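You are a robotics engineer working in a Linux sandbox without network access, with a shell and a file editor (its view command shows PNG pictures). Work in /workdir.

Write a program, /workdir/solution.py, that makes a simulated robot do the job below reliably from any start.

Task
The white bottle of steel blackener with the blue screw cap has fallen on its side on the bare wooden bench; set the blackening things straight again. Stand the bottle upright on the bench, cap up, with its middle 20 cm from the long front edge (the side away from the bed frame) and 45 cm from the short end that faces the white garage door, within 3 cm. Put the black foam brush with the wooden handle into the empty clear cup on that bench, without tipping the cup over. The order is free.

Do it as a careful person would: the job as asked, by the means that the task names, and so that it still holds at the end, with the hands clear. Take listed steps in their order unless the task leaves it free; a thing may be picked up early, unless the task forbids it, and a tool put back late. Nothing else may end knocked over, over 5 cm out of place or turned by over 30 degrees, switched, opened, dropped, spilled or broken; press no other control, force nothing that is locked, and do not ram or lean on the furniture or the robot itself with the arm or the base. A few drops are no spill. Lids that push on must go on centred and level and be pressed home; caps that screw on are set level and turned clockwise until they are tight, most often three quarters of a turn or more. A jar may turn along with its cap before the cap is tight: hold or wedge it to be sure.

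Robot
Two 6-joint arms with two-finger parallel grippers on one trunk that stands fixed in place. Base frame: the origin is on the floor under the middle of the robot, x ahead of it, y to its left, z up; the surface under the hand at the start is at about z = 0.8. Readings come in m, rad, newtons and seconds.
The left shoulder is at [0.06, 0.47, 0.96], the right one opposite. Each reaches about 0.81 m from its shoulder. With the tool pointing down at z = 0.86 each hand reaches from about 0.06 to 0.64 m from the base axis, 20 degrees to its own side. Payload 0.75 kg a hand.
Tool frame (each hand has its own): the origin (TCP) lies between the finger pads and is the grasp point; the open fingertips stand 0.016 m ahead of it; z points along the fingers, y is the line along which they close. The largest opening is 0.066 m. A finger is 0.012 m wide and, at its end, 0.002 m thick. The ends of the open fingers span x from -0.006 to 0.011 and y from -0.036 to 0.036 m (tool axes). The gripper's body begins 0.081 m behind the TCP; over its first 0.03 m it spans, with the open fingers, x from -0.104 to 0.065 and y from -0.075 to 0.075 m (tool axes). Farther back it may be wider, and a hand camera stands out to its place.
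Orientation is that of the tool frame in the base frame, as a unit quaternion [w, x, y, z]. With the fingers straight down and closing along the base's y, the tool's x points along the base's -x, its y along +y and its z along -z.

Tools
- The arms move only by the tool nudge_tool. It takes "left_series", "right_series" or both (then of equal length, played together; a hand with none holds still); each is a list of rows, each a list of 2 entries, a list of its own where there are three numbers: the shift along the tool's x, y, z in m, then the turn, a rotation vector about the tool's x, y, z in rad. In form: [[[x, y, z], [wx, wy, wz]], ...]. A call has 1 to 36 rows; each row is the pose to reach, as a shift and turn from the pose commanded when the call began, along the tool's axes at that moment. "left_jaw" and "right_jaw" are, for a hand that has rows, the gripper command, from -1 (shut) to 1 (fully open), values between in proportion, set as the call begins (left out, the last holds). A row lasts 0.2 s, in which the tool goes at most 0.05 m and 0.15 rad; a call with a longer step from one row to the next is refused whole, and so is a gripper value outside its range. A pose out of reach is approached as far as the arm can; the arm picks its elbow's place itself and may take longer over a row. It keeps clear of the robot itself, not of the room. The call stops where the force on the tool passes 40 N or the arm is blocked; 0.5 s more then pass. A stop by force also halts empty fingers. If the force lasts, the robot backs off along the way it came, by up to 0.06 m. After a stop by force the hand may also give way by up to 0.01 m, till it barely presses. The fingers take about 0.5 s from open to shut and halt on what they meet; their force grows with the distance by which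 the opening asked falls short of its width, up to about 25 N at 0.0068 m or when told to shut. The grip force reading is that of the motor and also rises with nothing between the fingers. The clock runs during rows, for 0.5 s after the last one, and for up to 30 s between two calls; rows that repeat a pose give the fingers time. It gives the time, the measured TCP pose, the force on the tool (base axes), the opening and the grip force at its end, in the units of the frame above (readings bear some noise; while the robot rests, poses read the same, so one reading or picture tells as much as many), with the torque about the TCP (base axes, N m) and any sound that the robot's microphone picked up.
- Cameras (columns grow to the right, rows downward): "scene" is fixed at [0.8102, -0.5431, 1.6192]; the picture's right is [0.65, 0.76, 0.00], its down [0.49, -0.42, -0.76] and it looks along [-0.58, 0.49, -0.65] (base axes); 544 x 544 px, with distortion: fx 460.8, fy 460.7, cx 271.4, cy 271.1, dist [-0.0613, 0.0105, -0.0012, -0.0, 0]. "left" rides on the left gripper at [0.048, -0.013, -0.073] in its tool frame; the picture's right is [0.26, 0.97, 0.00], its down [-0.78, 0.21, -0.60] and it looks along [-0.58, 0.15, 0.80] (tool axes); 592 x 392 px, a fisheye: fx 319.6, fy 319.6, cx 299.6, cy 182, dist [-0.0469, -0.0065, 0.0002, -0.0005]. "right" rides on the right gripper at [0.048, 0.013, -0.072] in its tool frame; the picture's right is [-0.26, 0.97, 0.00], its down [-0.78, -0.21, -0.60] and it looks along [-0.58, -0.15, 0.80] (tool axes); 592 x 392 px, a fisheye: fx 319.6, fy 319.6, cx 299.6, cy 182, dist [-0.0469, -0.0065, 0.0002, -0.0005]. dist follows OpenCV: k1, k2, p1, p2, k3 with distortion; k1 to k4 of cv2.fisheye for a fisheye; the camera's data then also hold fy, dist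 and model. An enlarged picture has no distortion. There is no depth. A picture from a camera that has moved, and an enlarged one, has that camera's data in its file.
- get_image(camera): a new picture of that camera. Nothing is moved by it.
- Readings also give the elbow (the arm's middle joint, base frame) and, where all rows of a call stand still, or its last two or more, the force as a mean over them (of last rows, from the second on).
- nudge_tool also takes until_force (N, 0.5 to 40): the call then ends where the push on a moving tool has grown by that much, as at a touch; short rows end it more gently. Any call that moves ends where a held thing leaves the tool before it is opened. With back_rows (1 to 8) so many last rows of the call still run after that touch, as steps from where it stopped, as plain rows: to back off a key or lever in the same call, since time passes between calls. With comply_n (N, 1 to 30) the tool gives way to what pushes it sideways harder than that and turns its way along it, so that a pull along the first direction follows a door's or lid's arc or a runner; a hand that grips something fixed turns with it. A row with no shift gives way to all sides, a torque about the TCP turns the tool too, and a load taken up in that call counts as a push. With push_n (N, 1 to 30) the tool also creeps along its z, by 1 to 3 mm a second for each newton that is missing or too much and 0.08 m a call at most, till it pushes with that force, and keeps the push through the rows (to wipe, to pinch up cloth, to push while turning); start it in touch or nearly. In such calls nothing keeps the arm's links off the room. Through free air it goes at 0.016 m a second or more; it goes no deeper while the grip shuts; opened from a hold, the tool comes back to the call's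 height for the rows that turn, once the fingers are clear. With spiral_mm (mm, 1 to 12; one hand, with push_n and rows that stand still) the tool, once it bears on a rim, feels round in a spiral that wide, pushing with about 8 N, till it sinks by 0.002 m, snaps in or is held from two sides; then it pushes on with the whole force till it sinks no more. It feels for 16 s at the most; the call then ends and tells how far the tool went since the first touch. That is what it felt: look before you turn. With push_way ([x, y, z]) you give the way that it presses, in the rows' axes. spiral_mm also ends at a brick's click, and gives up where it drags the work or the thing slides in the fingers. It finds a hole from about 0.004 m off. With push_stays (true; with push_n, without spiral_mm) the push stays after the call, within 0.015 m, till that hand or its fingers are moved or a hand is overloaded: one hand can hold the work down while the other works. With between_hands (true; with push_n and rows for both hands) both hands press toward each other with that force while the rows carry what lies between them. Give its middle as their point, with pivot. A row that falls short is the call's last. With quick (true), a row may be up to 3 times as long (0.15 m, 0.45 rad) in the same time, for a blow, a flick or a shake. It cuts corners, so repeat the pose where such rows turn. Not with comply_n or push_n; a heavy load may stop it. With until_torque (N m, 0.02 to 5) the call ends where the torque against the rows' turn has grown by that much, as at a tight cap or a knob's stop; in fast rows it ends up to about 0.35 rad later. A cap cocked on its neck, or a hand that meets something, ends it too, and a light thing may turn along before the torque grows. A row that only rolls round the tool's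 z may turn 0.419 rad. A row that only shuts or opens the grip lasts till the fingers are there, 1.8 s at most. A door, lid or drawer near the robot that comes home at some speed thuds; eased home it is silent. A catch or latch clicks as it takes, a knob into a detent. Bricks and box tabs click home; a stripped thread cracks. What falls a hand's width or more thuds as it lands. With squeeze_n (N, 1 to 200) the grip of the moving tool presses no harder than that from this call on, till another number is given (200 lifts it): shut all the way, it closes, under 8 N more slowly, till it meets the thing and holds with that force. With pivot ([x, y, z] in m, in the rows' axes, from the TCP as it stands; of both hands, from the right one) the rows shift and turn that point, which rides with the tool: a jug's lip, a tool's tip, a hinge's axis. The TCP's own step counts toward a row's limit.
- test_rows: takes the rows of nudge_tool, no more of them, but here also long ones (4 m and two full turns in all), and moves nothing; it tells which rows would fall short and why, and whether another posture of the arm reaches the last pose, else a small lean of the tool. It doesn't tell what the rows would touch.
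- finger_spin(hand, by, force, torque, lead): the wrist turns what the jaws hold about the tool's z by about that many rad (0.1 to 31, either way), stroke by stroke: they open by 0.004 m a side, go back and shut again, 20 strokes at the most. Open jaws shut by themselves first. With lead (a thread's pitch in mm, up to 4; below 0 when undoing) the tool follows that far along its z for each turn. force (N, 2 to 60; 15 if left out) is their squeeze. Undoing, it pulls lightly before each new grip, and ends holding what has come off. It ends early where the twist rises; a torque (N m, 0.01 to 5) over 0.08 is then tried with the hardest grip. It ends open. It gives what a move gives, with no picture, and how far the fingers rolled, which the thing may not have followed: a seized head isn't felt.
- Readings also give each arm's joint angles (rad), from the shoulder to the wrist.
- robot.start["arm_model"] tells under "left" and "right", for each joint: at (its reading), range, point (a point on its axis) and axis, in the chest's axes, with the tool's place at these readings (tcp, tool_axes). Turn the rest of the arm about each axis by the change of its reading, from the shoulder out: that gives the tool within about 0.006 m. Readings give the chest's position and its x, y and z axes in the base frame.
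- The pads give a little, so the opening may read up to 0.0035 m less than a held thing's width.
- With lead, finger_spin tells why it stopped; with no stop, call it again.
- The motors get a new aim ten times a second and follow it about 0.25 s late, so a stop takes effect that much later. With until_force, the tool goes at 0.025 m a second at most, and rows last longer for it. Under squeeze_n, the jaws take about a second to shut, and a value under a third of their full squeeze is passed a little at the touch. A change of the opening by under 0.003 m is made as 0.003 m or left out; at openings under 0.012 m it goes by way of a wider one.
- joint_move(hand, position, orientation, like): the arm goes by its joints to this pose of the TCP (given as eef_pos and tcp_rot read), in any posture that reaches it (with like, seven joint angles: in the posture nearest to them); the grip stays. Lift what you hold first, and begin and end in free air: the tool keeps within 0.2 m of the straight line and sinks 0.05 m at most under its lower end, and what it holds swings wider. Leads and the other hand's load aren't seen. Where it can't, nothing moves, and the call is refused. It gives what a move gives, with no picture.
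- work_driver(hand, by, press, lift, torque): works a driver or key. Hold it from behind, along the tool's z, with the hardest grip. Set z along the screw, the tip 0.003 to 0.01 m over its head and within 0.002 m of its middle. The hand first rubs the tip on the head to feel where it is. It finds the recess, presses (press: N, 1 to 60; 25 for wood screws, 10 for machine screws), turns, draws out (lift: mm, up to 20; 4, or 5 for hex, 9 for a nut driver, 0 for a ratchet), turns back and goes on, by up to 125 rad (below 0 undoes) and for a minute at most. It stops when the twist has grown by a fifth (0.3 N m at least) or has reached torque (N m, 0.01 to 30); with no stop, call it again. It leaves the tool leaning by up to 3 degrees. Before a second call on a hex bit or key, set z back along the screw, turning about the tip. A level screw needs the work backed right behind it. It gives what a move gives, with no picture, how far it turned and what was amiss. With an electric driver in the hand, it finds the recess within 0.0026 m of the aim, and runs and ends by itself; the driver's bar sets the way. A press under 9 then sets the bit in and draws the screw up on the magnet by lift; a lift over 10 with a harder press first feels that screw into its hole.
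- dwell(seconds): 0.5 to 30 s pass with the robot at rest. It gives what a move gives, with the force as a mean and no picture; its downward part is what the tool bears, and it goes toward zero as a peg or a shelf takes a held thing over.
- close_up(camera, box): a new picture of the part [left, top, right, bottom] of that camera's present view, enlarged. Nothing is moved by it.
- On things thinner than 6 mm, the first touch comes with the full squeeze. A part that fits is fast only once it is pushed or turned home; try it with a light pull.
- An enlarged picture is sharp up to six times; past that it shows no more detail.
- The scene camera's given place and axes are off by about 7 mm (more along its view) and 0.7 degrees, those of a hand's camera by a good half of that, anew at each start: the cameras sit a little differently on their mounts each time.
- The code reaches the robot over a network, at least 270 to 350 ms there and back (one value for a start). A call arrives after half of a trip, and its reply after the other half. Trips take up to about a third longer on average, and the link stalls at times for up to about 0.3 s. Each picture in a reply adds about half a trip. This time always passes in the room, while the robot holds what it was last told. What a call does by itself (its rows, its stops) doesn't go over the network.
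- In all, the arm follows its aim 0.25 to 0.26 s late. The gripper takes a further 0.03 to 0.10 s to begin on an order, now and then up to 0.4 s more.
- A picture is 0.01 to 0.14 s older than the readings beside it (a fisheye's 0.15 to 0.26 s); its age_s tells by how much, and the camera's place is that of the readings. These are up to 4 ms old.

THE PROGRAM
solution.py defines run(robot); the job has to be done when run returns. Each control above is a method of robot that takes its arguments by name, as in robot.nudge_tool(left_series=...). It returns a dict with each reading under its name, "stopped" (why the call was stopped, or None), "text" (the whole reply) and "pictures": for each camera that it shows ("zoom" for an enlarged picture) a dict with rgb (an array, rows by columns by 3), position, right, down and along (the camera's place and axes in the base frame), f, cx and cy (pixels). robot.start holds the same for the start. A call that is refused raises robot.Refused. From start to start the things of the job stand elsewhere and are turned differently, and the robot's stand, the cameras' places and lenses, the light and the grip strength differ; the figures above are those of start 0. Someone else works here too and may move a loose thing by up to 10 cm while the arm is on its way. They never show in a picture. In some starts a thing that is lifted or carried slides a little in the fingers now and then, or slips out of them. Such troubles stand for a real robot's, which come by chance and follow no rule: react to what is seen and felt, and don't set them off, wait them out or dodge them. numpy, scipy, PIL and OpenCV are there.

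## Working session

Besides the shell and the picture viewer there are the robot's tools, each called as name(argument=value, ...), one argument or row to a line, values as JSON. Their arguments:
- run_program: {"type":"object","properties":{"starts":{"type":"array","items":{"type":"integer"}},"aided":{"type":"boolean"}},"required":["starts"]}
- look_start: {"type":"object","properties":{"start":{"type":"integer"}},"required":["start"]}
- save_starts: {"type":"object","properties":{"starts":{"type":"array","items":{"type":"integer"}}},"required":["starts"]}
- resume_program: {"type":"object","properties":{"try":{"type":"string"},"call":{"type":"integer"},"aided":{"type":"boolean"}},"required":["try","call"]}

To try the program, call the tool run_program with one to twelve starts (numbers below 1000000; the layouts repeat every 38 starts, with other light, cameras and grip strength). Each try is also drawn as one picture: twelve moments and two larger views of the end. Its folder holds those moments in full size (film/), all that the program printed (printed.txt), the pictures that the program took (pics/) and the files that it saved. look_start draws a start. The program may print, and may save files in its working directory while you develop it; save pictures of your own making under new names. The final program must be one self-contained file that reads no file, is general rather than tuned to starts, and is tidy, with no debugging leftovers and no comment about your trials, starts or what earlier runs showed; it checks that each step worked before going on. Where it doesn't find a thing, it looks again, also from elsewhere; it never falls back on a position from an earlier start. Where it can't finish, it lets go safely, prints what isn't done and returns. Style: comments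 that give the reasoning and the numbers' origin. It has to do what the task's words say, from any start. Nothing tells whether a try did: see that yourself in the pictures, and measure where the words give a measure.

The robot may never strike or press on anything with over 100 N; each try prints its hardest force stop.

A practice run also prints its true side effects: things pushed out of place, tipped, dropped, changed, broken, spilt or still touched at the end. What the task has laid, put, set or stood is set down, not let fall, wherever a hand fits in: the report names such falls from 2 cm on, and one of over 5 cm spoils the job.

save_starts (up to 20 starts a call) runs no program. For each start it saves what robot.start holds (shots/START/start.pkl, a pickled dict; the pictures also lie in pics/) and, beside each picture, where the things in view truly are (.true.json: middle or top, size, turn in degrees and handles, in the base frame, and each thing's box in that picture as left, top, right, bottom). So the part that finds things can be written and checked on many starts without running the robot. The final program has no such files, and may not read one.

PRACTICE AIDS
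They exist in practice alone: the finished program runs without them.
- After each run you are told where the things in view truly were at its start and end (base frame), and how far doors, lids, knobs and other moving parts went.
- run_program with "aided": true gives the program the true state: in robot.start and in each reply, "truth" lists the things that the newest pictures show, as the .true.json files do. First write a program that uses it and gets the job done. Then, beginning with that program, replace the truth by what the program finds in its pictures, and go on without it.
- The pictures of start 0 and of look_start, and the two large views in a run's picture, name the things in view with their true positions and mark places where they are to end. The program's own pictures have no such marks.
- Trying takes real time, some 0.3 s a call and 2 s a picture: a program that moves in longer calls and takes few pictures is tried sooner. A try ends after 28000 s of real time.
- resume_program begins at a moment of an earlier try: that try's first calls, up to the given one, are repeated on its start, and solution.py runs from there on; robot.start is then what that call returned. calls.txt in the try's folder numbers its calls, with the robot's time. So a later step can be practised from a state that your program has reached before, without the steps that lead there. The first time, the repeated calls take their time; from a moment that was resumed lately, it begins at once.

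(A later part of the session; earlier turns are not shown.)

View /workdir/runs/040_start8018/film.png

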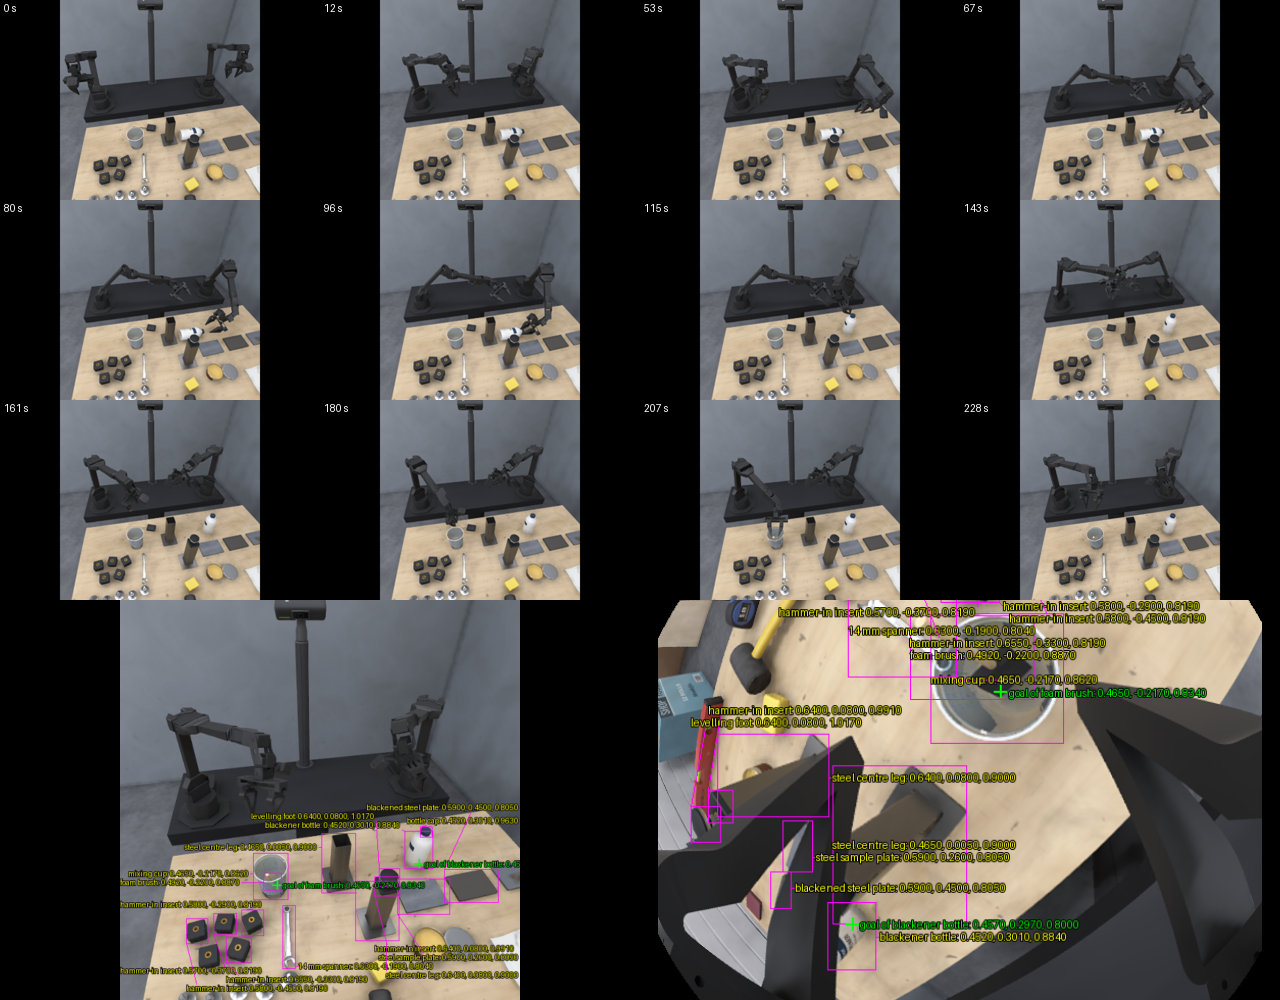

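```bash
cd /workdir && cat src/f_job.py
```

```text
# ------------------------------------------------------------------ the job
#
# Both things lie flat and have to end upright. Each is taken by its upper end with the fingers
# leaning toward the other end, so that a quarter turn leaves the hand leaning the other way.

# `grip` is the tool's pose in the thing's frame, `gap` the fingers' opening before the grasp and
# `width` that in it. `inward` are the angles from before the grasp to it, `outward` those from the
# grasp on, and `onward` those at the thing's new place. `target` is the point to watch there, and
# `final` tells whether the thing is to stay there.
# Plans are ranked by cost: a clear, short way costs about 0.3, and one that nearly touches 3.
Plan = namedtuple("Plan", "arm grip gap width inward outward onward target final")
STANDOFF = 0.07                    # m before a grasp and after letting go; the fingers are clear by then
HOVER = 0.016                      # m under the carried bottle; its weight bends the arm by about 6 mm of that
BRUSH_HOLD = 0.03                  # m from the handle's end: room to slide, yet the fingers stay over the rim
BRUSH_DEPTH = 0.009                # m from the TCP to the handle's axis, with which the fingertips just touch the bench
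BRUSH_LEAN = 0.21                  # rad; at 0.34 the handle would touch the rim
MOST_TRIES = 12                    # for each thing; a move, a slip or laying the brush elsewhere takes one each
ON_BENCH = 14                      # N upward; more than the joints' friction, so the fingertips are on the bench
BRUSH_GAP = 0.04                   # fingers this far apart pass the handle with 15 mm to each side


def grips(tilts, along, depth):
    """Tool poses in a thing's frame, with the hand's camera on either side, and the tilt of each.

    The fingers close across the axis, `along` it from the origin, with the axis `depth` ahead of the TCP.
    """
    tilt, flip, along = combinations(np.radians(tilts), (0, np.pi), along)
    pad = Pose((-0.003, 0, -depth))                   # the pads' middle is 3 mm off the TCP (task text)
    return Pose(along[:, None] * UP, about(1, tilt - np.pi / 2) @ about(2, flip)) @ pad, tilt


def backed(tools, n=5):
    """Ways that end at these tool poses and begin STANDOFF behind them."""
    return tools[..., None] @ Pose(-np.linspace(STANDOFF, 0, n)[:, None] * UP)


def straight(start, end, n=8):
    return start.nudged(np.linspace(0, 1, n)[:, None] * end.minus(start))


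def bias(place, arm, q, last):
    """Extra cost of grasps at these angles.

    Those like the last plan's are favoured, so that near ties don't swap the hand about.
    Those that were carried out twice and yet are wanted again have something wrong with them.
    """
    def like(plan):
        return (plan.arm is arm) * ramp(np.abs(q - plan.inward[-1]).max(-1), 0.5, 0.1)

    return 0.8 * np.maximum(sum(map(like, place.tried)) - 1, 0) - (0.6 * like(last) if last else 0)


def raising(bottle, goal, turns, late):
    """Ways of the bottle from where it is to upright over the goal, for each turn about the vertical.

    Held by its cap it is too heavy to keep level, so its heel slides on the bench at first.
    From 30 degrees on the heel is eased off, since a hand a little too low would then bend the grip.
    """
    share = np.linspace(0, 1, 24)
    ahead = bottle.R[:, 0] + bottle.R[:, 2]
    first = np.arcsin(np.clip(-bottle.R[2, 2], 0, 1))
    rise = first + (np.pi / 2 - first) * share
    place = bottle.p + (goal - bottle.p) * ramp(share, 0.08, 1)[:, None]
    place[:, 2] = (BENCH_Z + BOTTLE_RADIUS * np.cos(rise) + BOTTLE_LENGTH * np.sin(rise)
                   + HOVER * ramp(rise, 0.5, 1.45) * ramp(share, 0, 0.08))
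    return rod(place, np.arctan2(ahead[1], ahead[0]) + turns[:, None] * share ** late, rise)


def plan_bottle(place, last):
    bottle, best = place.things["bottle"], (np.inf, None)
    if is_upright(bottle):                            # any side will do, and no turn is needed
        starts, turns = [standing(bottle.p, a) for a in all_round(15)], np.zeros(1)
        options, tilt = grips([30, 45, 60, 75], -0.001, 0.001)
    else:
        starts, turns = [bottle], np.radians(np.arange(-180, 181, 15))
        options, tilt = grips([15, 30, 45, 55], -0.001, 0.001)
    for start, late, arm in itertools.product(starts, (1, 2.5)[:len(turns)], place.arms):
        poses = raising(start, place.goal, turns, late)
        body = place.free_space(poses(np.outer((0.06, 0.10, 0.14), UP)), ["bottle"]).min((1, 2)) - BOTTLE_RADIUS
        inward = arm.angles(backed(start @ options))
        tools = poses @ options[:, None, None]
        outward, onward = arm.angles(tools), arm.angles(backed(tools[:, :, -1].shifted(-HOVER * UP)))
        cost = ((place.hazard(arm, inward, OPEN, ignore=["bottle"]) + bias(place, arm, inward[:, -1], last)
                 + 2 * (tilt - np.pi / 4) ** 2)[:, None]
                + place.hazard(arm, outward, CAP_WIDTH, ignore=["bottle"]) / 2
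                + place.hazard(arm, onward, OPEN, ignore=["bottle"]) / 2
                + 0.3 * np.abs(turns) + 3 * ramp(body, 0.015, -0.015) ** 2)
        g, t = np.unravel_index(cost.argmin(), cost.shape)
        if cost[g, t] < best[0]:
            best = (cost[g, t], Plan(arm, options[g], OPEN, CAP_WIDTH, inward[g], outward[g, t], onward[g, t],
                                     place.goal + 0.08 * UP, True))
            dbg = (arm.side, np.degrees(tilt[g]).round(), g >= len(tilt) // 2, np.degrees(turns[t]).round(), late)  #DBG
    if best[1] is None:
        raise Setback("no grasp of the bottle's cap is in reach")
    print("   plan bottle %.2f" % best[0], *dbg)  #DBG
    return best[1]


def insertions(place, arm, grip):
    """Ways that lower the gripped brush into the cup, from all sides and leaning both ways; and their costs."""
    direction, lean = combinations(all_round(10), (-BRUSH_LEAN, BRUSH_LEAN))
    # The foam's tip goes from well over the rim to 3 mm over the cup's floor, which is 3 mm thick.
    tips = place.things["cup"].p + np.r_[CUP_HEIGHT + ROOM, np.linspace(CUP_HEIGHT + 0.008, 0.006, 8)][:, None] * UP
    tools = rod(tips, direction[:, None], np.pi / 2 - lean[:, None]) @ Pose(-BRUSH_LENGTH * UP) @ grip
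    ways = arm.angles(tools)
    both = np.concatenate([ways, arm.angles(backed(tools[:, -1]))[:, ::-1]], 1)
    return ways, place.hazard(arm, both, BRUSH_GAP, ignore=["brush"], hollow=True)


def brush_grasps(place, arm, tools, gap=BRUSH_GAP):
    """Ways in to the brush and up from it, for tool poses on it; and their costs."""
    inward = arm.angles(backed(tools))
    outward = arm.angles(tools[..., None].shifted(np.linspace(0, 0.06, 4)[:, None] * UP))
    cost = np.maximum(*(place.hazard(arm, way, gap, ignore=["brush"], low=True) for way in (inward, outward)))
    return inward, outward, cost


def open_spots(place):
    """Poses in which the brush could lie well on the bench and clear of everything."""
    # The strip along the front edge, round the cup, is what the arms reach with the hand upright.
    x, y, direction = combinations(np.arange(0.07, 0.3, 0.045), np.arange(-1.2, -0.4, 0.045), all_round(30))
    poses = rod(place.edges(np.stack([x, y, 0 * x + 0.008], -1)), direction)
    line = poses(np.outer(np.linspace(0, BRUSH_LENGTH, 8), UP))
    to_things, to_edge = place.free_space(line, ["brush"]).min(1), place.edges.inverse()(line)[..., 0].min(1)
    return poses[(to_things > 0.045) & (to_edge > 0.05)]      # room for an open finger, and to roll a little


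def spare_grips():
    """Sets of grips that will do for laying the brush elsewhere, with their extra costs, gap and width.

    Any part of it will do, and the hand may lean either way along it. Next to a tall thing the hand's
    body has no room over the handle; then it leans aside, or takes the foam.
    """
    on_handle, on_foam = (0.012, 0.03, 0.055, 0.075, 0.095), (0.125, 0.15)
    # Leaning aside lowers one fingertip. At 20 degrees and a narrow gap both still get 4 mm past the axis.
    for along, aside, gap, width, extra in ((on_handle, 0, BRUSH_GAP, HANDLE_WIDTH, 0),
                                            (on_foam, 0, OPEN, FOAM_WIDTH, 0.3),
                                            (on_handle, -20, 0.028, HANDLE_WIDTH, 0.8),
                                            (on_handle, 20, 0.028, HANDLE_WIDTH, 0.8)):
        options, tilt = grips(np.arange(-45, 46, 15), along, BRUSH_DEPTH)
        options = Pose((0, 0, 0), about(2, np.radians(aside))) @ options
        tips = options([(x, side * (gap / 2 + 0.003), 0.016) for x in (-0.006, 0.011) for side in (-1, 1)])
        # The bench is 8 mm under the axis. Aiming deeper than 2 mm into it would press with over 5 N.
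        sunk = (-0.010 - tips[..., 0].min(1)).clip(0)
        yield options.shifted(np.outer(sunk, (1, 0, 0))), extra + 0.3 * tilt ** 2, gap, width


def plan_brush(place, last):
    """A grasp that brings the brush into the cup, or else one that first lays it somewhere handier."""
    if not place.things["cup"]:
        place.seek("cup")
    brush, cup = place.things["brush"], place.things["cup"]
    options, tilt = grips([0, 15, 30, 45], BRUSH_HOLD, BRUSH_DEPTH)
    clearings, best = open_spots(place), (np.inf, None)
    from_spot = np.full(len(clearings.p), np.inf)
    for arm in place.arms:
        inward, outward, taking = brush_grasps(place, arm, brush @ options)
        later = brush_grasps(place, arm, clearings[:, None] @ options)[2]
        for g in range(len(tilt)):
            ways, cost = insertions(place, arm, options[g])
            from_spot = np.minimum(from_spot, later[:, g] + cost.min())
            cost += taking[g] + bias(place, arm, inward[g, -1], last) + 0.3 * effort(ways[:, 0] - outward[g, -1])
            if cost.min() < best[0]:
                best = (cost.min(), Plan(arm, options[g], BRUSH_GAP, HANDLE_WIDTH, inward[g], outward[g],
                                         ways[cost.argmin()], cup.p + 0.14 * UP, True))
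                dbg = (arm.side, np.degrees(tilt[g]).round(), g >= len(tilt) // 2, divmod(int(cost.argmin()), 36), taking[g].round(2))  #DBG
    handy = np.argsort(from_spot + 2 * np.linalg.norm(clearings.p - brush.p, axis=1))[:120]
    for arm, (options, extra, gap, width) in itertools.product(place.arms, spare_grips()):
        inward, outward, taking = brush_grasps(place, arm, brush @ options, gap)
        taking += extra + bias(place, arm, inward[:, -1], last) + 1.6      # the 1.6 is for handling it twice
        for g in np.argsort(taking)[:min(12, np.sum(taking < best[0]))]:
            _, laying, cost = brush_grasps(place, arm, clearings[handy] @ options[g], gap)
            cost += taking[g] + from_spot[handy] + 0.4 * effort(laying[:, -1] - outward[g, -1])
            k = cost.argmin()
            if cost[k] < best[0]:
                best = (cost[k], Plan(arm, options[g], gap, width, inward[g], outward[g], laying[k, ::-1],
                                      clearings[handy[k]](0.085 * UP), False))
                dbg = ("SHIFT", arm.side, gap, options[g].R[:, 2].round(2), options[g].p[2].round(2), (taking[g] - 1.6).round(2), clearings[handy[k]].p[:2].round(2), clearings[handy[k]].R[:2, 2].round(1))  #DBG
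    if best[1] is None:
        raise Setback("no grasp of the brush is in reach")
    print("   plan brush %.2f" % best[0], *dbg)  #DBG
    return best[1]


def still_seen(place, name, arm):
    """Look at a thing from the hand that is reaching for it, and update its pose; tells whether it is there."""
    views = place.look(place.middle(name), 0.15, [arm])
    if place.locate(name, views):
        return True
    # The hand may hide one part, or its shadow dull it, while the other still shows in its old place.
    # Bare wood scores about 0.1 there. At the narrowest gap only a quarter of the foam's outline is in sight.
    enough = 0.22 if arm.gap > 0.035 else 0.14
    print("   old place", fit_shape(THINGS[name].shape, place.things[name], views, SLIDE / 4).marks.round(2).tolist())  #DBG
    return fit_shape(THINGS[name].shape, place.things[name], views, SLIDE / 4).marks.max() > enough


def approach(place, name, planner):
    """Bring a hand before the thing, planning anew after each look, since it may be moved meanwhile."""
    plan = posted = None
    for _ in range(8):
        plan = planner(place, plan)
        arm, other = plan.arm, place.other(plan.arm)
        way = np.vstack([plan.inward, plan.outward[::3], plan.onward[::-2]])
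        miss = arm.tool.minus(arm.tool_at(plan.inward[0]))
        if posted is not other or place.apart(other, other.q, way) < ROOM:
            # The other hand is to watch the new place; this one first takes a close look from above.
            place.watch(other, plan.target, place.posture(other, SURVEY[1]), 0.33, way)
            place.watch(arm, place.middle(name), plan.inward[0], 0.22)
            posted = other
        elif np.linalg.norm(miss[:3]) < 0.015 and np.linalg.norm(miss[3:]) < 0.15:
            return plan
        else:
            place.travel(arm, plan.inward[0])
        if not still_seen(place, name, arm):
            place.seek(name)
            posted = None
    raise Setback("the %s did not stay put" % name)


def holds(plan):
    """Whether the opening fits the gripped part; it may read 3.5 mm less (task text)."""
    return plan.width - 0.005 < plan.arm.gap < plan.width + 0.004


def take(place, name, plan):
    """Reach in by short steps with a look after each, so as not to run into a thing that was moved; then grip."""
    arm, planned = plan.arm, place.things[name]
    arm.follow(plan.inward[:1], SLOW, **arm.jaw(plan.gap))
    for q in plan.inward[1:]:
        arm.follow([q], SLOW)
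        # From so near, the estimate alone may wander by 7 mm.
        if not still_seen(place, name, arm) or np.linalg.norm(place.things[name].p - planned.p) > 0.012:
            raise Setback("the %s has been moved" % name)
    print("   before settling", name, (arm.tool.minus(arm.tool_at(plan.inward[-1])) * 1e3).round(1), arm.force)  #DBG
    if arm.force[2] < ON_BENCH:
        arm.settle(plan.inward[-1], 0.003, 1)
    if arm.force[2] > ON_BENCH:                       # ease off by about 7 N, so that the fingers don't scrape
        play({arm: arm.command.shifted([0.003 * UP])}, touching=True)
    print("   at grasp", (arm.tool.minus(arm.tool_at(plan.inward[-1])) * 1e3).round(1))  #DBG
    arm.grip(0)
    print("   gap", arm.gap)  #DBG
    if not holds(plan):
        raise Setback("the fingers missed the %s" % name)
    arm.hold, place.things[name] = plan.grip, None


def fit_held(name, plan, views):
    """The fit of a held thing, which may have swung about the line of closing, rolled or slid in the fingers.

    It always sets out from the planned grip, or else its errors would add up from look to look.
    """
    # The fingers hide the cap and much of the handle. The bottle hangs by its weight and looks alike all round.
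    shape, most, rolls, slides, unsure_roll = ((BOTTLE[1:], 0.6, [0], [0], 0.05) if name == "bottle" else
                                               (BRUSH[:1], 1.2, all_round(30)[:6], [0, -0.012, 0.012, 0.024], 0.15))
    tool, pivot = plan.arm.tool, plan.grip.p[2]
    gripped = tool @ plan.grip.inverse() @ Pose(pivot * UP)
    swing, roll = combinations(np.arange(-most, most + 0.01, 0.06), rolls)
    turned = gripped.nudged(np.outer(swing, np.r_[0, 0, 0, tool.R[:, 1]])) @ Pose((0, 0, 0), about(2, roll))
    guesses = turned[:, None] @ Pose(np.outer(slides - pivot, UP))
    scores = np.array([marks(shape, alike, views, 0.008).sum((0, 1)) for alike in guesses])
    doubt = np.array([0.004, 0.004, 0.004, 0.05, 0.05, unsure_roll])
    fits = [fit_shape(shape, guesses[k, j], views, doubt, pivot)
            for j in range(len(slides)) for k in np.argsort(-scores[:, j])[:3]]
    # Cameras on one side cannot tell depth, so a slide has to prove itself: by 0.1 for each centimetre.
    return max(fits, key=lambda fit: fit.marks.sum() - 10 * np.linalg.norm(fit.pose(pivot * UP) - gripped.p))


def check_grip(place, name, plan, target, radius, enough):
    """Measure the grip anew with the other cameras; gives their pictures, or None if the thing doesn't show."""
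    arm = plan.arm
    if not holds(plan):
        raise Setback("the %s slipped out" % name)
    views = place.look(target, radius, [place.other(arm)])
    fit = fit_held(name, plan, views)
    print("   in hand sure %.2f" % fit.sure, (fit.pose.minus(arm.load) * 1e3).round(0), fit.pose(THINGS[name].middle * UP).round(4), fit.pose.R[:, 2].round(3))  #DBG
    if fit.sure < enough:
        return None
    arm.hold = fit.pose.inverse() @ arm.tool
    return views


def let_go(place, name, plan):
    """Open and draw back along the fingers; a thing that was held is taken to rest right below."""
    arm = plan.arm
    if arm.hold:
        lowest = arm.load(np.vstack(THINGS[name].bodies))[:, 2].min()
        place.things[name], arm.hold = arm.load.shifted((BENCH_Z - lowest) * UP), None
    arm.grip(plan.gap)
    way = arm.angles(backed(arm.tool)[::-1])
    if joint_room(way).min() < -0.2:                  # no room behind, so straight up
        way = arm.angles(straight(arm.tool, arm.tool.shifted(STANDOFF * UP)))
    arm.follow(way, STEADY)
    if plan.gap < OPEN:
        arm.grip(OPEN)


def carry_bottle(place, plan):
    """Raise the bottle over the goal, true it up by sight, and set it down."""
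    arm = plan.arm
    arm.follow(plan.outward, SLOW * 1.2)
    for _ in range(4):
        check_grip(place, "bottle", plan, plan.target, 0.14, 0.3)      # white on bright wood scores that little
        now = arm.load
        lean = angle_between(now.R[:, 2], -UP)
        upright = Pose(standing(place.goal).p + HOVER * UP, turn(lean * unit(np.cross(now.R[:, 2], -UP))) @ now.R)
        if lean < 0.04 and np.linalg.norm(now.p - upright.p) < 0.008:
            break
        # Any turn about the vertical will do, so take the one that suits the arm.
        spins = np.radians(np.arange(-40, 41, 10))
        ends = [upright.nudged(np.r_[0, 0, 0, spin * UP]) for spin in spins]
        ways = np.array([arm.angles(straight(now, end) @ arm.hold) for end in ends])
        cost = place.hazard(arm, ways, CAP_WIDTH) + np.abs(spins)
        if not np.isfinite(cost.min()):
            break
        arm.follow(ways[cost.argmin()], SLOW)
        arm.settle(ways[cost.argmin(), -1], 0.003)
    if not is_upright(arm.load, 0.25):                # it would topple from about 0.42 rad
        raise Setback("the bottle could not be brought upright")
    # Aiming 1 mm too low leaves it standing for sure, pressed by a few newtons.
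    down = arm.tool.shifted((BENCH_Z + BOTTLE_LENGTH - 0.001 - arm.load.p[2]) * UP)
    arm.follow(arm.angles(straight(arm.tool, down)), SLOW / 2, touching=True)
    print("   down", (arm.tool.minus(down) * 1e3).round(1))  #DBG


def return_bottle(place, plan):
    """Lay the bottle back the way it came."""
    arm = plan.arm
    arm.follow(plan.outward[effort(plan.outward - arm.q).argmin()::-1], SLOW, touching=True)


def brush_load(arm):
    """Balls that cover the gripped brush, in the tool's frame."""
    balls = np.array([(0, 0, z, 0.007) for z in (0.005, 0.04, 0.07, 0.10)]
                     + [(0, y, z, 0.014) for y in (-0.014, 0.014) for z in (0.125, 0.162)])
    return np.c_[arm.hold.inverse()(balls[:, :3]), balls[:, 3]]


def lay_brush(place, arm, way):
    """Carry the brush to the head of a way down to the bench, and lay it there."""
    place.travel(arm, way[0], brush_load(arm), STEADY)
    arm.follow(way[:-1], STEADY)
    arm.settle(way[-2], 0.003)
    arm.follow(way[-1:], SLOW, touching=True)


def carry_brush(place, plan):
    """Bring the brush over the cup, find both anew by sight, and lower it to the cup's floor."""
    arm, other, way = plan.arm, place.other(plan.arm), plan.onward
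    arm.follow(plan.outward, STEADY)
    if not plan.final:
        return lay_brush(place, arm, way)
    for look in 2 * SURVEY[:0:-1]:
        if effort(way[0] - arm.q) > 0.1:
            place.travel(arm, way[0], brush_load(arm), STEADY * 1.5)
        arm.settle(way[0], 0.003)
        target = place.things["cup"].p + 0.15 * UP
        views = check_grip(place, "brush", plan, target, 0.17, 0.42)   # most chance likenesses score less
        if not views:                                 # lowered unseen, it might miss the cup
            place.watch(other, target, place.posture(other, look), 0.33, way)
            continue
        if not place.locate("cup", views):
            place.seek("cup")
        ways, cost = insertions(place, arm, arm.hold)
        cost += 2 * effort(ways[:, 0] - arm.q)
        if not np.isfinite(cost.min()):
            raise Setback("the cup is out of reach with this grip")
        way = ways[cost.argmin()]
        miss = arm.tool.minus(arm.tool_at(way[0]))
        print("   over cup", (miss * 1e3).round(1))  #DBG
        if np.linalg.norm(miss[:3]) < 0.012 and np.linalg.norm(miss[3:]) < 0.1:
            break
    else:
        raise Setback("the brush was not seen to come over the cup")
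    arm.follow(way[:2], SLOW)
    arm.settle(way[1], 0.003)
    arm.follow(way[2:], SLOW * 1.5)
    arm.settle(way[-1], 0.006, 1)                     # friction may hold the hand a centimetre too high
    print("   in cup", (arm.tool.minus(arm.tool_at(way[-1])) * 1e3).round(1))  #DBG


def return_brush(place, plan):
    """Lift the brush above the cup's height and lay it on a free spot."""
    arm = plan.arm
    rise = BENCH_Z + CUP_HEIGHT + ROOM - arm.load(BRUSH_LENGTH * UP)[2]
    if rise > 0 and is_upright(arm.load, 0.6):
        arm.follow(arm.angles(straight(arm.tool, arm.tool.shifted(rise * UP))), STEADY)
    _, ways, cost = brush_grasps(place, arm, open_spots(place) @ plan.grip, plan.gap)
    cost += 0.4 * effort(ways[:, -1] - arm.q)
    if not np.isfinite(cost).any():
        raise Setback("no free spot for the brush is in reach")
    lay_brush(place, arm, ways[cost.argmin(), ::-1])


def sink(place, name, arm):
    """Lower a held thing straight down till it rests on something."""
    lowest = arm.load(np.vstack(THINGS[name].bodies))[:, 2].min()
    down = arm.tool.shifted((BENCH_Z - lowest) * UP)
    arm.follow(arm.angles(straight(arm.tool, down)), SLOW / 2, touching=True, until_force=20)


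def bottle_done(place):
    """Upright, and within half of the task's 3 cm; the rest is for the error of measuring."""
    bottle = place.things["bottle"]
    print("   bottle off", bottle.p - place.goal)  #DBG
    return is_upright(bottle) and np.linalg.norm((bottle.p - place.goal)[:2]) < 0.015


def brush_done(place):
    """The brush is seen on end nowhere but in the cup, and the cup is found only while it stands."""
    return is_upright(place.things["brush"], 0.8)


Job = namedtuple("Job", "aim done plan carry put_back")
JOBS = {"bottle": Job("stand the bottle on its place", bottle_done, plan_bottle, carry_bottle, return_bottle),
        "brush": Job("put the brush into the cup", brush_done, plan_brush, carry_brush, return_brush)}


def handle(place, name):
    """One try at a thing; however it goes, the hand ends open and drawn back."""
    job = JOBS[name]
    plan = approach(place, name, job.plan)
    place.tried.append(plan)
    if attempt(place, take, name, plan) and not attempt(place, job.carry, plan):
        plan.arm.grip(0)                              # a slip shows once the fingers have shut
        if holds(plan) and not attempt(place, job.put_back, plan) and holds(plan):
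            attempt(place, sink, name, plan.arm)
    let_go(place, name, plan)


def work(place, undone):
    """Look at each thing and handle it till it is seen done, noting in `undone` what is left.

    Handling one thing may upset the other, so the rounds go on till one of them finds all done.
    """
    tries = dict.fromkeys(JOBS, 0)
    for _ in range(4):
        before = dict(tries)
        for name, job in JOBS.items():
            for last in (False, False, False, False, True):
                seen = attempt(place, Workplace.seek, name)
                undone[name] = not (seen and job.done(place))
                if last or not seen or not undone[name] or tries[name] == MOST_TRIES:
                    break
                tries[name] += 1
                attempt(place, handle, name)
        if tries == before and not any(undone.values()):       # all was seen done, and not touched since
            break


def run(robot):
    undone = dict.fromkeys(JOBS, True)
    place = Workplace(robot)
    if any(attempt(place, Workplace.survey, lift) for lift in (0.0, -0.025, 0.02)):
        print("goal", place.goal)  #DBG
        work(place, undone)
        for arm in place.arms:
            attempt(place, Workplace.park, arm)
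    left = [JOBS[name].aim for name in JOBS if undone[name]]
    if left:
        print("Not done: %s." % "; ".join(left))
    else:
        print("Done: the bottle stands on its place and the brush is in the cup.")
```

```bash
cd /workdir && ls dev src; cat dev/build.sh dev/final.sh; wc -l src/*; cat dev/replay.py 2>/dev/null | head -80; du -sh runs; df -h . | tail -1
```

```text
dev:
base.py
build.sh
c7001.pkl
chk.py
e1.py
e2.py
e3.py
e4.py
f_job_slide.txt
final.sh
final_v1.py
final_v2.py
final_v3.py
force_slide.py
force_spare.py
force_swing.py
hand_cases.pkl
hem1.pkl
hem2.pkl
hem_bottle.pkl
hem_cup.pkl
hull.pkl
kin.py
ld.py
lib.py
log.sh
m_scene0.png
m_scene12.png
m_scene24.png
m_scene36.png
mk_hand.py
mont.py
mot.py
o.png
pics.py
pnpbox.py
rec.py
rp.py
rp_pics.py
slips.py
sum.py
t.py
t2.py
t_7001.py
t_cal.py
t_carry.py
t_col.py
t_cover.py
t_dims.py
t_find.py
t_find2.py
t_find3.py
t_fit.py
t_fit2.py
t_force.py
t_gf.py
t_hand.py
t_hand2.py
t_hand3.py
t_hand4.py
t_hand5.py
t_hem.py
t_hem2.py
t_hem3.py
t_hem4.py
t_hem5.py
t_hid.py
t_hull.py
t_hull2.py
t_in.py
t_incup.py
t_mkhull.py
t_plan.py
t_plan2.py
t_reg.py
t_reg2.py
t_rim.py
t_rival.py
t_rival2.py
t_s10.py
t_seq.py
t_shape.py
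t_tip.py
t_tip2.py
t_v.py
t_why.py
tab.py
tex0.py

src:
a_geom.py
b_grain.py
c_arm.py
d_things.py
e_place.py
f_job.py
cd /workdir; { cat src/?_*.py | sed -E '/#DBG/s/print\(/dbg_print(/'; echo 'np.set_printoptions(precision=3,suppress=True,linewidth=200)'; cat dev/rec.py; } > solution.py; python -m pyflakes solution.py 2>/dev/null || python -c "compile(open('solution.py').read(),'s','exec')"
cd /workdir; cat src/?_*.py | grep -v '#DBG' > solution.py; python -c "compile(open('solution.py').read(),'s','exec')"
  231 src/a_geom.py
  228 src/b_grain.py
  233 src/c_arm.py
  378 src/d_things.py
  320 src/e_place.py
  464 src/f_job.py
 1854 total
15G	runs
/dev/vda        252G   17G   65G  21% /
```

```bash
cd /workdir && cat src/b_*.py | sed -n 75,400p
```

```text
    known = np.pad(reference.known, reach)
    filled = cv2.blur(grain.known, (PATCH, PATCH))
    stride = half if grain.known.sum() > 25 * PATCH ** 2 else half * 2 // 3
    for i in range(half, CELLS[0] - half, stride):
        for j in range(half, CELLS[1] - half, stride):
            if filled[i, j] < 0.45:
                continue
            own = np.s_[i - half:i + half, j - half:j + half]
            wide = np.s_[i - half:i + half + 2 * reach, j - half:j + half + 2 * reach]
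            if known[wide].mean() < 0.15:
                continue
            t, m = grain.texture[own], grain.known[own]

            def corr(a, b):
                return np.maximum(cv2.matchTemplate(a, b, cv2.TM_CCORR), 0)

            # The constant keeps small or blank overlaps from scoring by chance.
            power = np.sqrt(corr(known[wide], t * t) * corr(texture[wide] ** 2, m)) + 6.0
            maps.append(cv2.matchTemplate(texture[wide], t, cv2.TM_CCORR) / power)
            centres.append(np.array(ndimage.center_of_mass(t * t + 1e-6 * m)) + (i - half, j - half))
    return np.array(centres).reshape(-1, 2), np.array(maps, np.float32)


def peak_of(likeness, around=None, within=None):
    """Best shift of a likeness map to a fraction of a cell, and the root of its sharpness; or None."""
    reach = len(likeness) // 2
    search = likeness
    if around is not None:
        i, j = np.ogrid[-reach:reach + 1, -reach:reach + 1]
        search = np.where(np.hypot(i - around[0], j - around[1]) <= within, likeness, -1)
    i, j = np.unravel_index(np.argmax(search), search.shape)
    if search[i, j] < 0.33 or not (0 < i < 2 * reach and 0 < j < 2 * reach):
        return None
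    n = likeness[i - 1:i + 2, j - 1:j + 2].astype(float)
    cross = (n[0, 2] + n[2, 0] - n[0, 0] - n[2, 2]) / 4
    bend = np.array([[2 * n[1, 1] - n[0, 1] - n[2, 1], cross], [cross, 2 * n[1, 1] - n[1, 0] - n[1, 2]]])
    if n.max() > n[1, 1] or np.linalg.eigvalsh(bend)[0] < 0.003:
        return None
    slope = np.array([n[2, 1] - n[0, 1], n[1, 2] - n[1, 0]]) / 2
    shift = np.array([i, j]) - reach + np.clip(np.linalg.solve(bend, slope), -1, 1)
    return shift, np.linalg.cholesky(bend).T * n[1, 1]


class Ties:
    """Rays of one camera with the places on the bench where a reference shows the same grain."""

    def __init__(self, pose, centres, peaks):
        kept = [k for k, peak in enumerate(peaks) if peak is not None]
        shifts = np.array([peaks[k][0] for k in kept]).reshape(-1, 2)
        self.rays = unit(pose.inverse()(cell_to_point(centres[kept])))
        self.places = cell_to_point(centres[kept] + shifts)
        # A clean peak (sharpness near 0.1) is good to about 0.6 mm.
        self.weights = np.array([peaks[k][1] for k in kept]).reshape(-1, 2, 2) / 0.00015

    def __len__(self):
        return len(self.rays)

    def misfit(self, pose, places=None):
        miss = hit_level(pose, self.rays) - (self.places if places is None else places)
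        return np.einsum("nij,nj->ni", self.weights, miss[:, :2])


def softened(misfit):
    """Residuals whose squares follow Cauchy's loss, so that false ties pull little."""
    square = (misfit ** 2).sum(-1, keepdims=True) + 1e-9
    return (misfit * np.sqrt(2 * np.log1p(square / 2) / square)).ravel()


def close_ties(view, reference, grain=None):
    centres, maps = likeness_maps(grain or Grain.of(view), reference, 5)
    return Ties(view.pose, centres, [peak_of(m) for m in maps])


HAND_DOUBT = np.r_[[0.012] * 3, [0.06] * 3]       # of a hand camera's stated pose (task text), m and rad
SCENE_DOUBT = np.r_[[0.007] * 3, [0.012] * 3]


def register(view, reference):
    """The view moved to where its grain fits the reference, or None if it fits nowhere."""
    reach, start = 48, view.pose
    centres, maps = likeness_maps(Grain.of(view), reference, reach)
    peaks = [peak_of(m) for m in maps]
    ties = Ties(start, centres, peaks)
    if len(ties) < 3:
        return None
    # Any two best peaks give a turn of the camera; keep the turn that most patches agree with.
    rays = unit(start.inverse()(cell_to_point(centres)))
    lenient = np.array([cv2.dilate(m, disc(3)) for m in maps])
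    rng = np.random.default_rng(0)
    best = (0, None)
    for _ in range(min(300, len(ties) ** 2)):
        pair = rng.choice(len(ties), 2, replace=False)
        own, wanted = ties.rays[pair] @ start.R.T, unit(ties.places[pair] - start.p)
        if angle_between(*own) < 0.12 or abs(angle_between(*own) - angle_between(*wanted)) > 0.05:
            continue
        spin = frame(wanted.sum(0), wanted[0]) @ frame(own.sum(0), own[0]).T
        if np.linalg.norm(turn_vector(spin)) > 0.25:
            continue
        shifts = (hit_level(Pose(start.p, spin @ start.R), rays)[:, :2] - ORIGIN) / CELL - centres
        i, j = np.clip(np.round(shifts).astype(int) + reach, 0, 2 * reach).T
        score = (np.maximum(lenient[np.arange(len(maps)), i, j] - 0.25, 0) ** 2).sum()
        if score > best[0]:
            best = (score, shifts, Pose(start.p, spin @ start.R))
    if best[1] is None:
        return None
    ties, pose = Ties(start, centres, [peak_of(m, s, 5) for m, s in zip(maps, best[1])]), best[2]
    for round_ in range(3):
        if len(ties) < 5:
            return None
        slack = (4.0, 1.5, 1.0)[round_]          # the first ties come from a skewed view and are rough
        fit = least_squares(lambda six: np.r_[softened(ties.misfit(start.nudged(six)) / slack), six / HAND_DOUBT],
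                            pose.minus(start), x_scale=HAND_DOUBT, max_nfev=40)
        pose = start.nudged(fit.x)
        if round_ < 2:
            ties = close_ties(view.placed(pose), reference)
    good = (np.linalg.norm(ties.misfit(pose), axis=1) < 2).sum()
    if good < 8 or good < 0.5 * len(ties) or np.linalg.norm(fit.x[:3]) > 0.05:
        return None
    placed = view.placed(pose)
    placed.good = good  #DBG
    placed.spread = float(np.sqrt(np.trace(np.linalg.inv(fit.jac.T @ fit.jac)[:3, :3])))
    return placed


def adjust(cameras):
    """Refine together the poses of cameras, each a list of views that share one pose.

    Two pictures of a plane fix its slope, and the hands' known places fix the scale, so this
    also takes out most of the error in the scene camera's stated pose.
    """
    grains = [Grain.merged([Grain.of(v) for v in views]) for views in cameras]
    poses = [views[0].pose for views in cameras]
    given = [views[0].given for views in cameras]
    doubt = np.array([HAND_DOUBT if views[0].fisheye else SCENE_DOUBT for views in cameras])
    links = []
    for a in range(len(cameras)):
        for b in range(a):
            if (grains[a].known * grains[b].known).sum() > 2 * PATCH ** 2:
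                ties = close_ties(cameras[a][0], grains[b], grains[a])
                if len(ties) >= 4:
                    links.append((a, b, ties, unit(poses[b].inverse()(ties.places))))

    def residuals(x):
        now = [g.nudged(six) for g, six in zip(given, x.reshape(-1, 6) * doubt)]
        out = [x]
        for a, b, ties, rays in links:
            # Judged in camera a's picture: judged on the bench, shrinking everything would pay.
            seen = hit_level(poses[a], now[a].inverse()(hit_level(now[b], rays)))
            out.append(softened(ties.misfit(poses[a], seen) / 1.5))
        return np.concatenate(out)

    x = np.array([p.minus(g) for p, g in zip(poses, given)]) / doubt
    x = least_squares(residuals, x.ravel(), max_nfev=25).x.reshape(-1, 6) * doubt
    return [[v.placed(g.nudged(six)) for v in views] for views, g, six in zip(cameras, given, x)]
```

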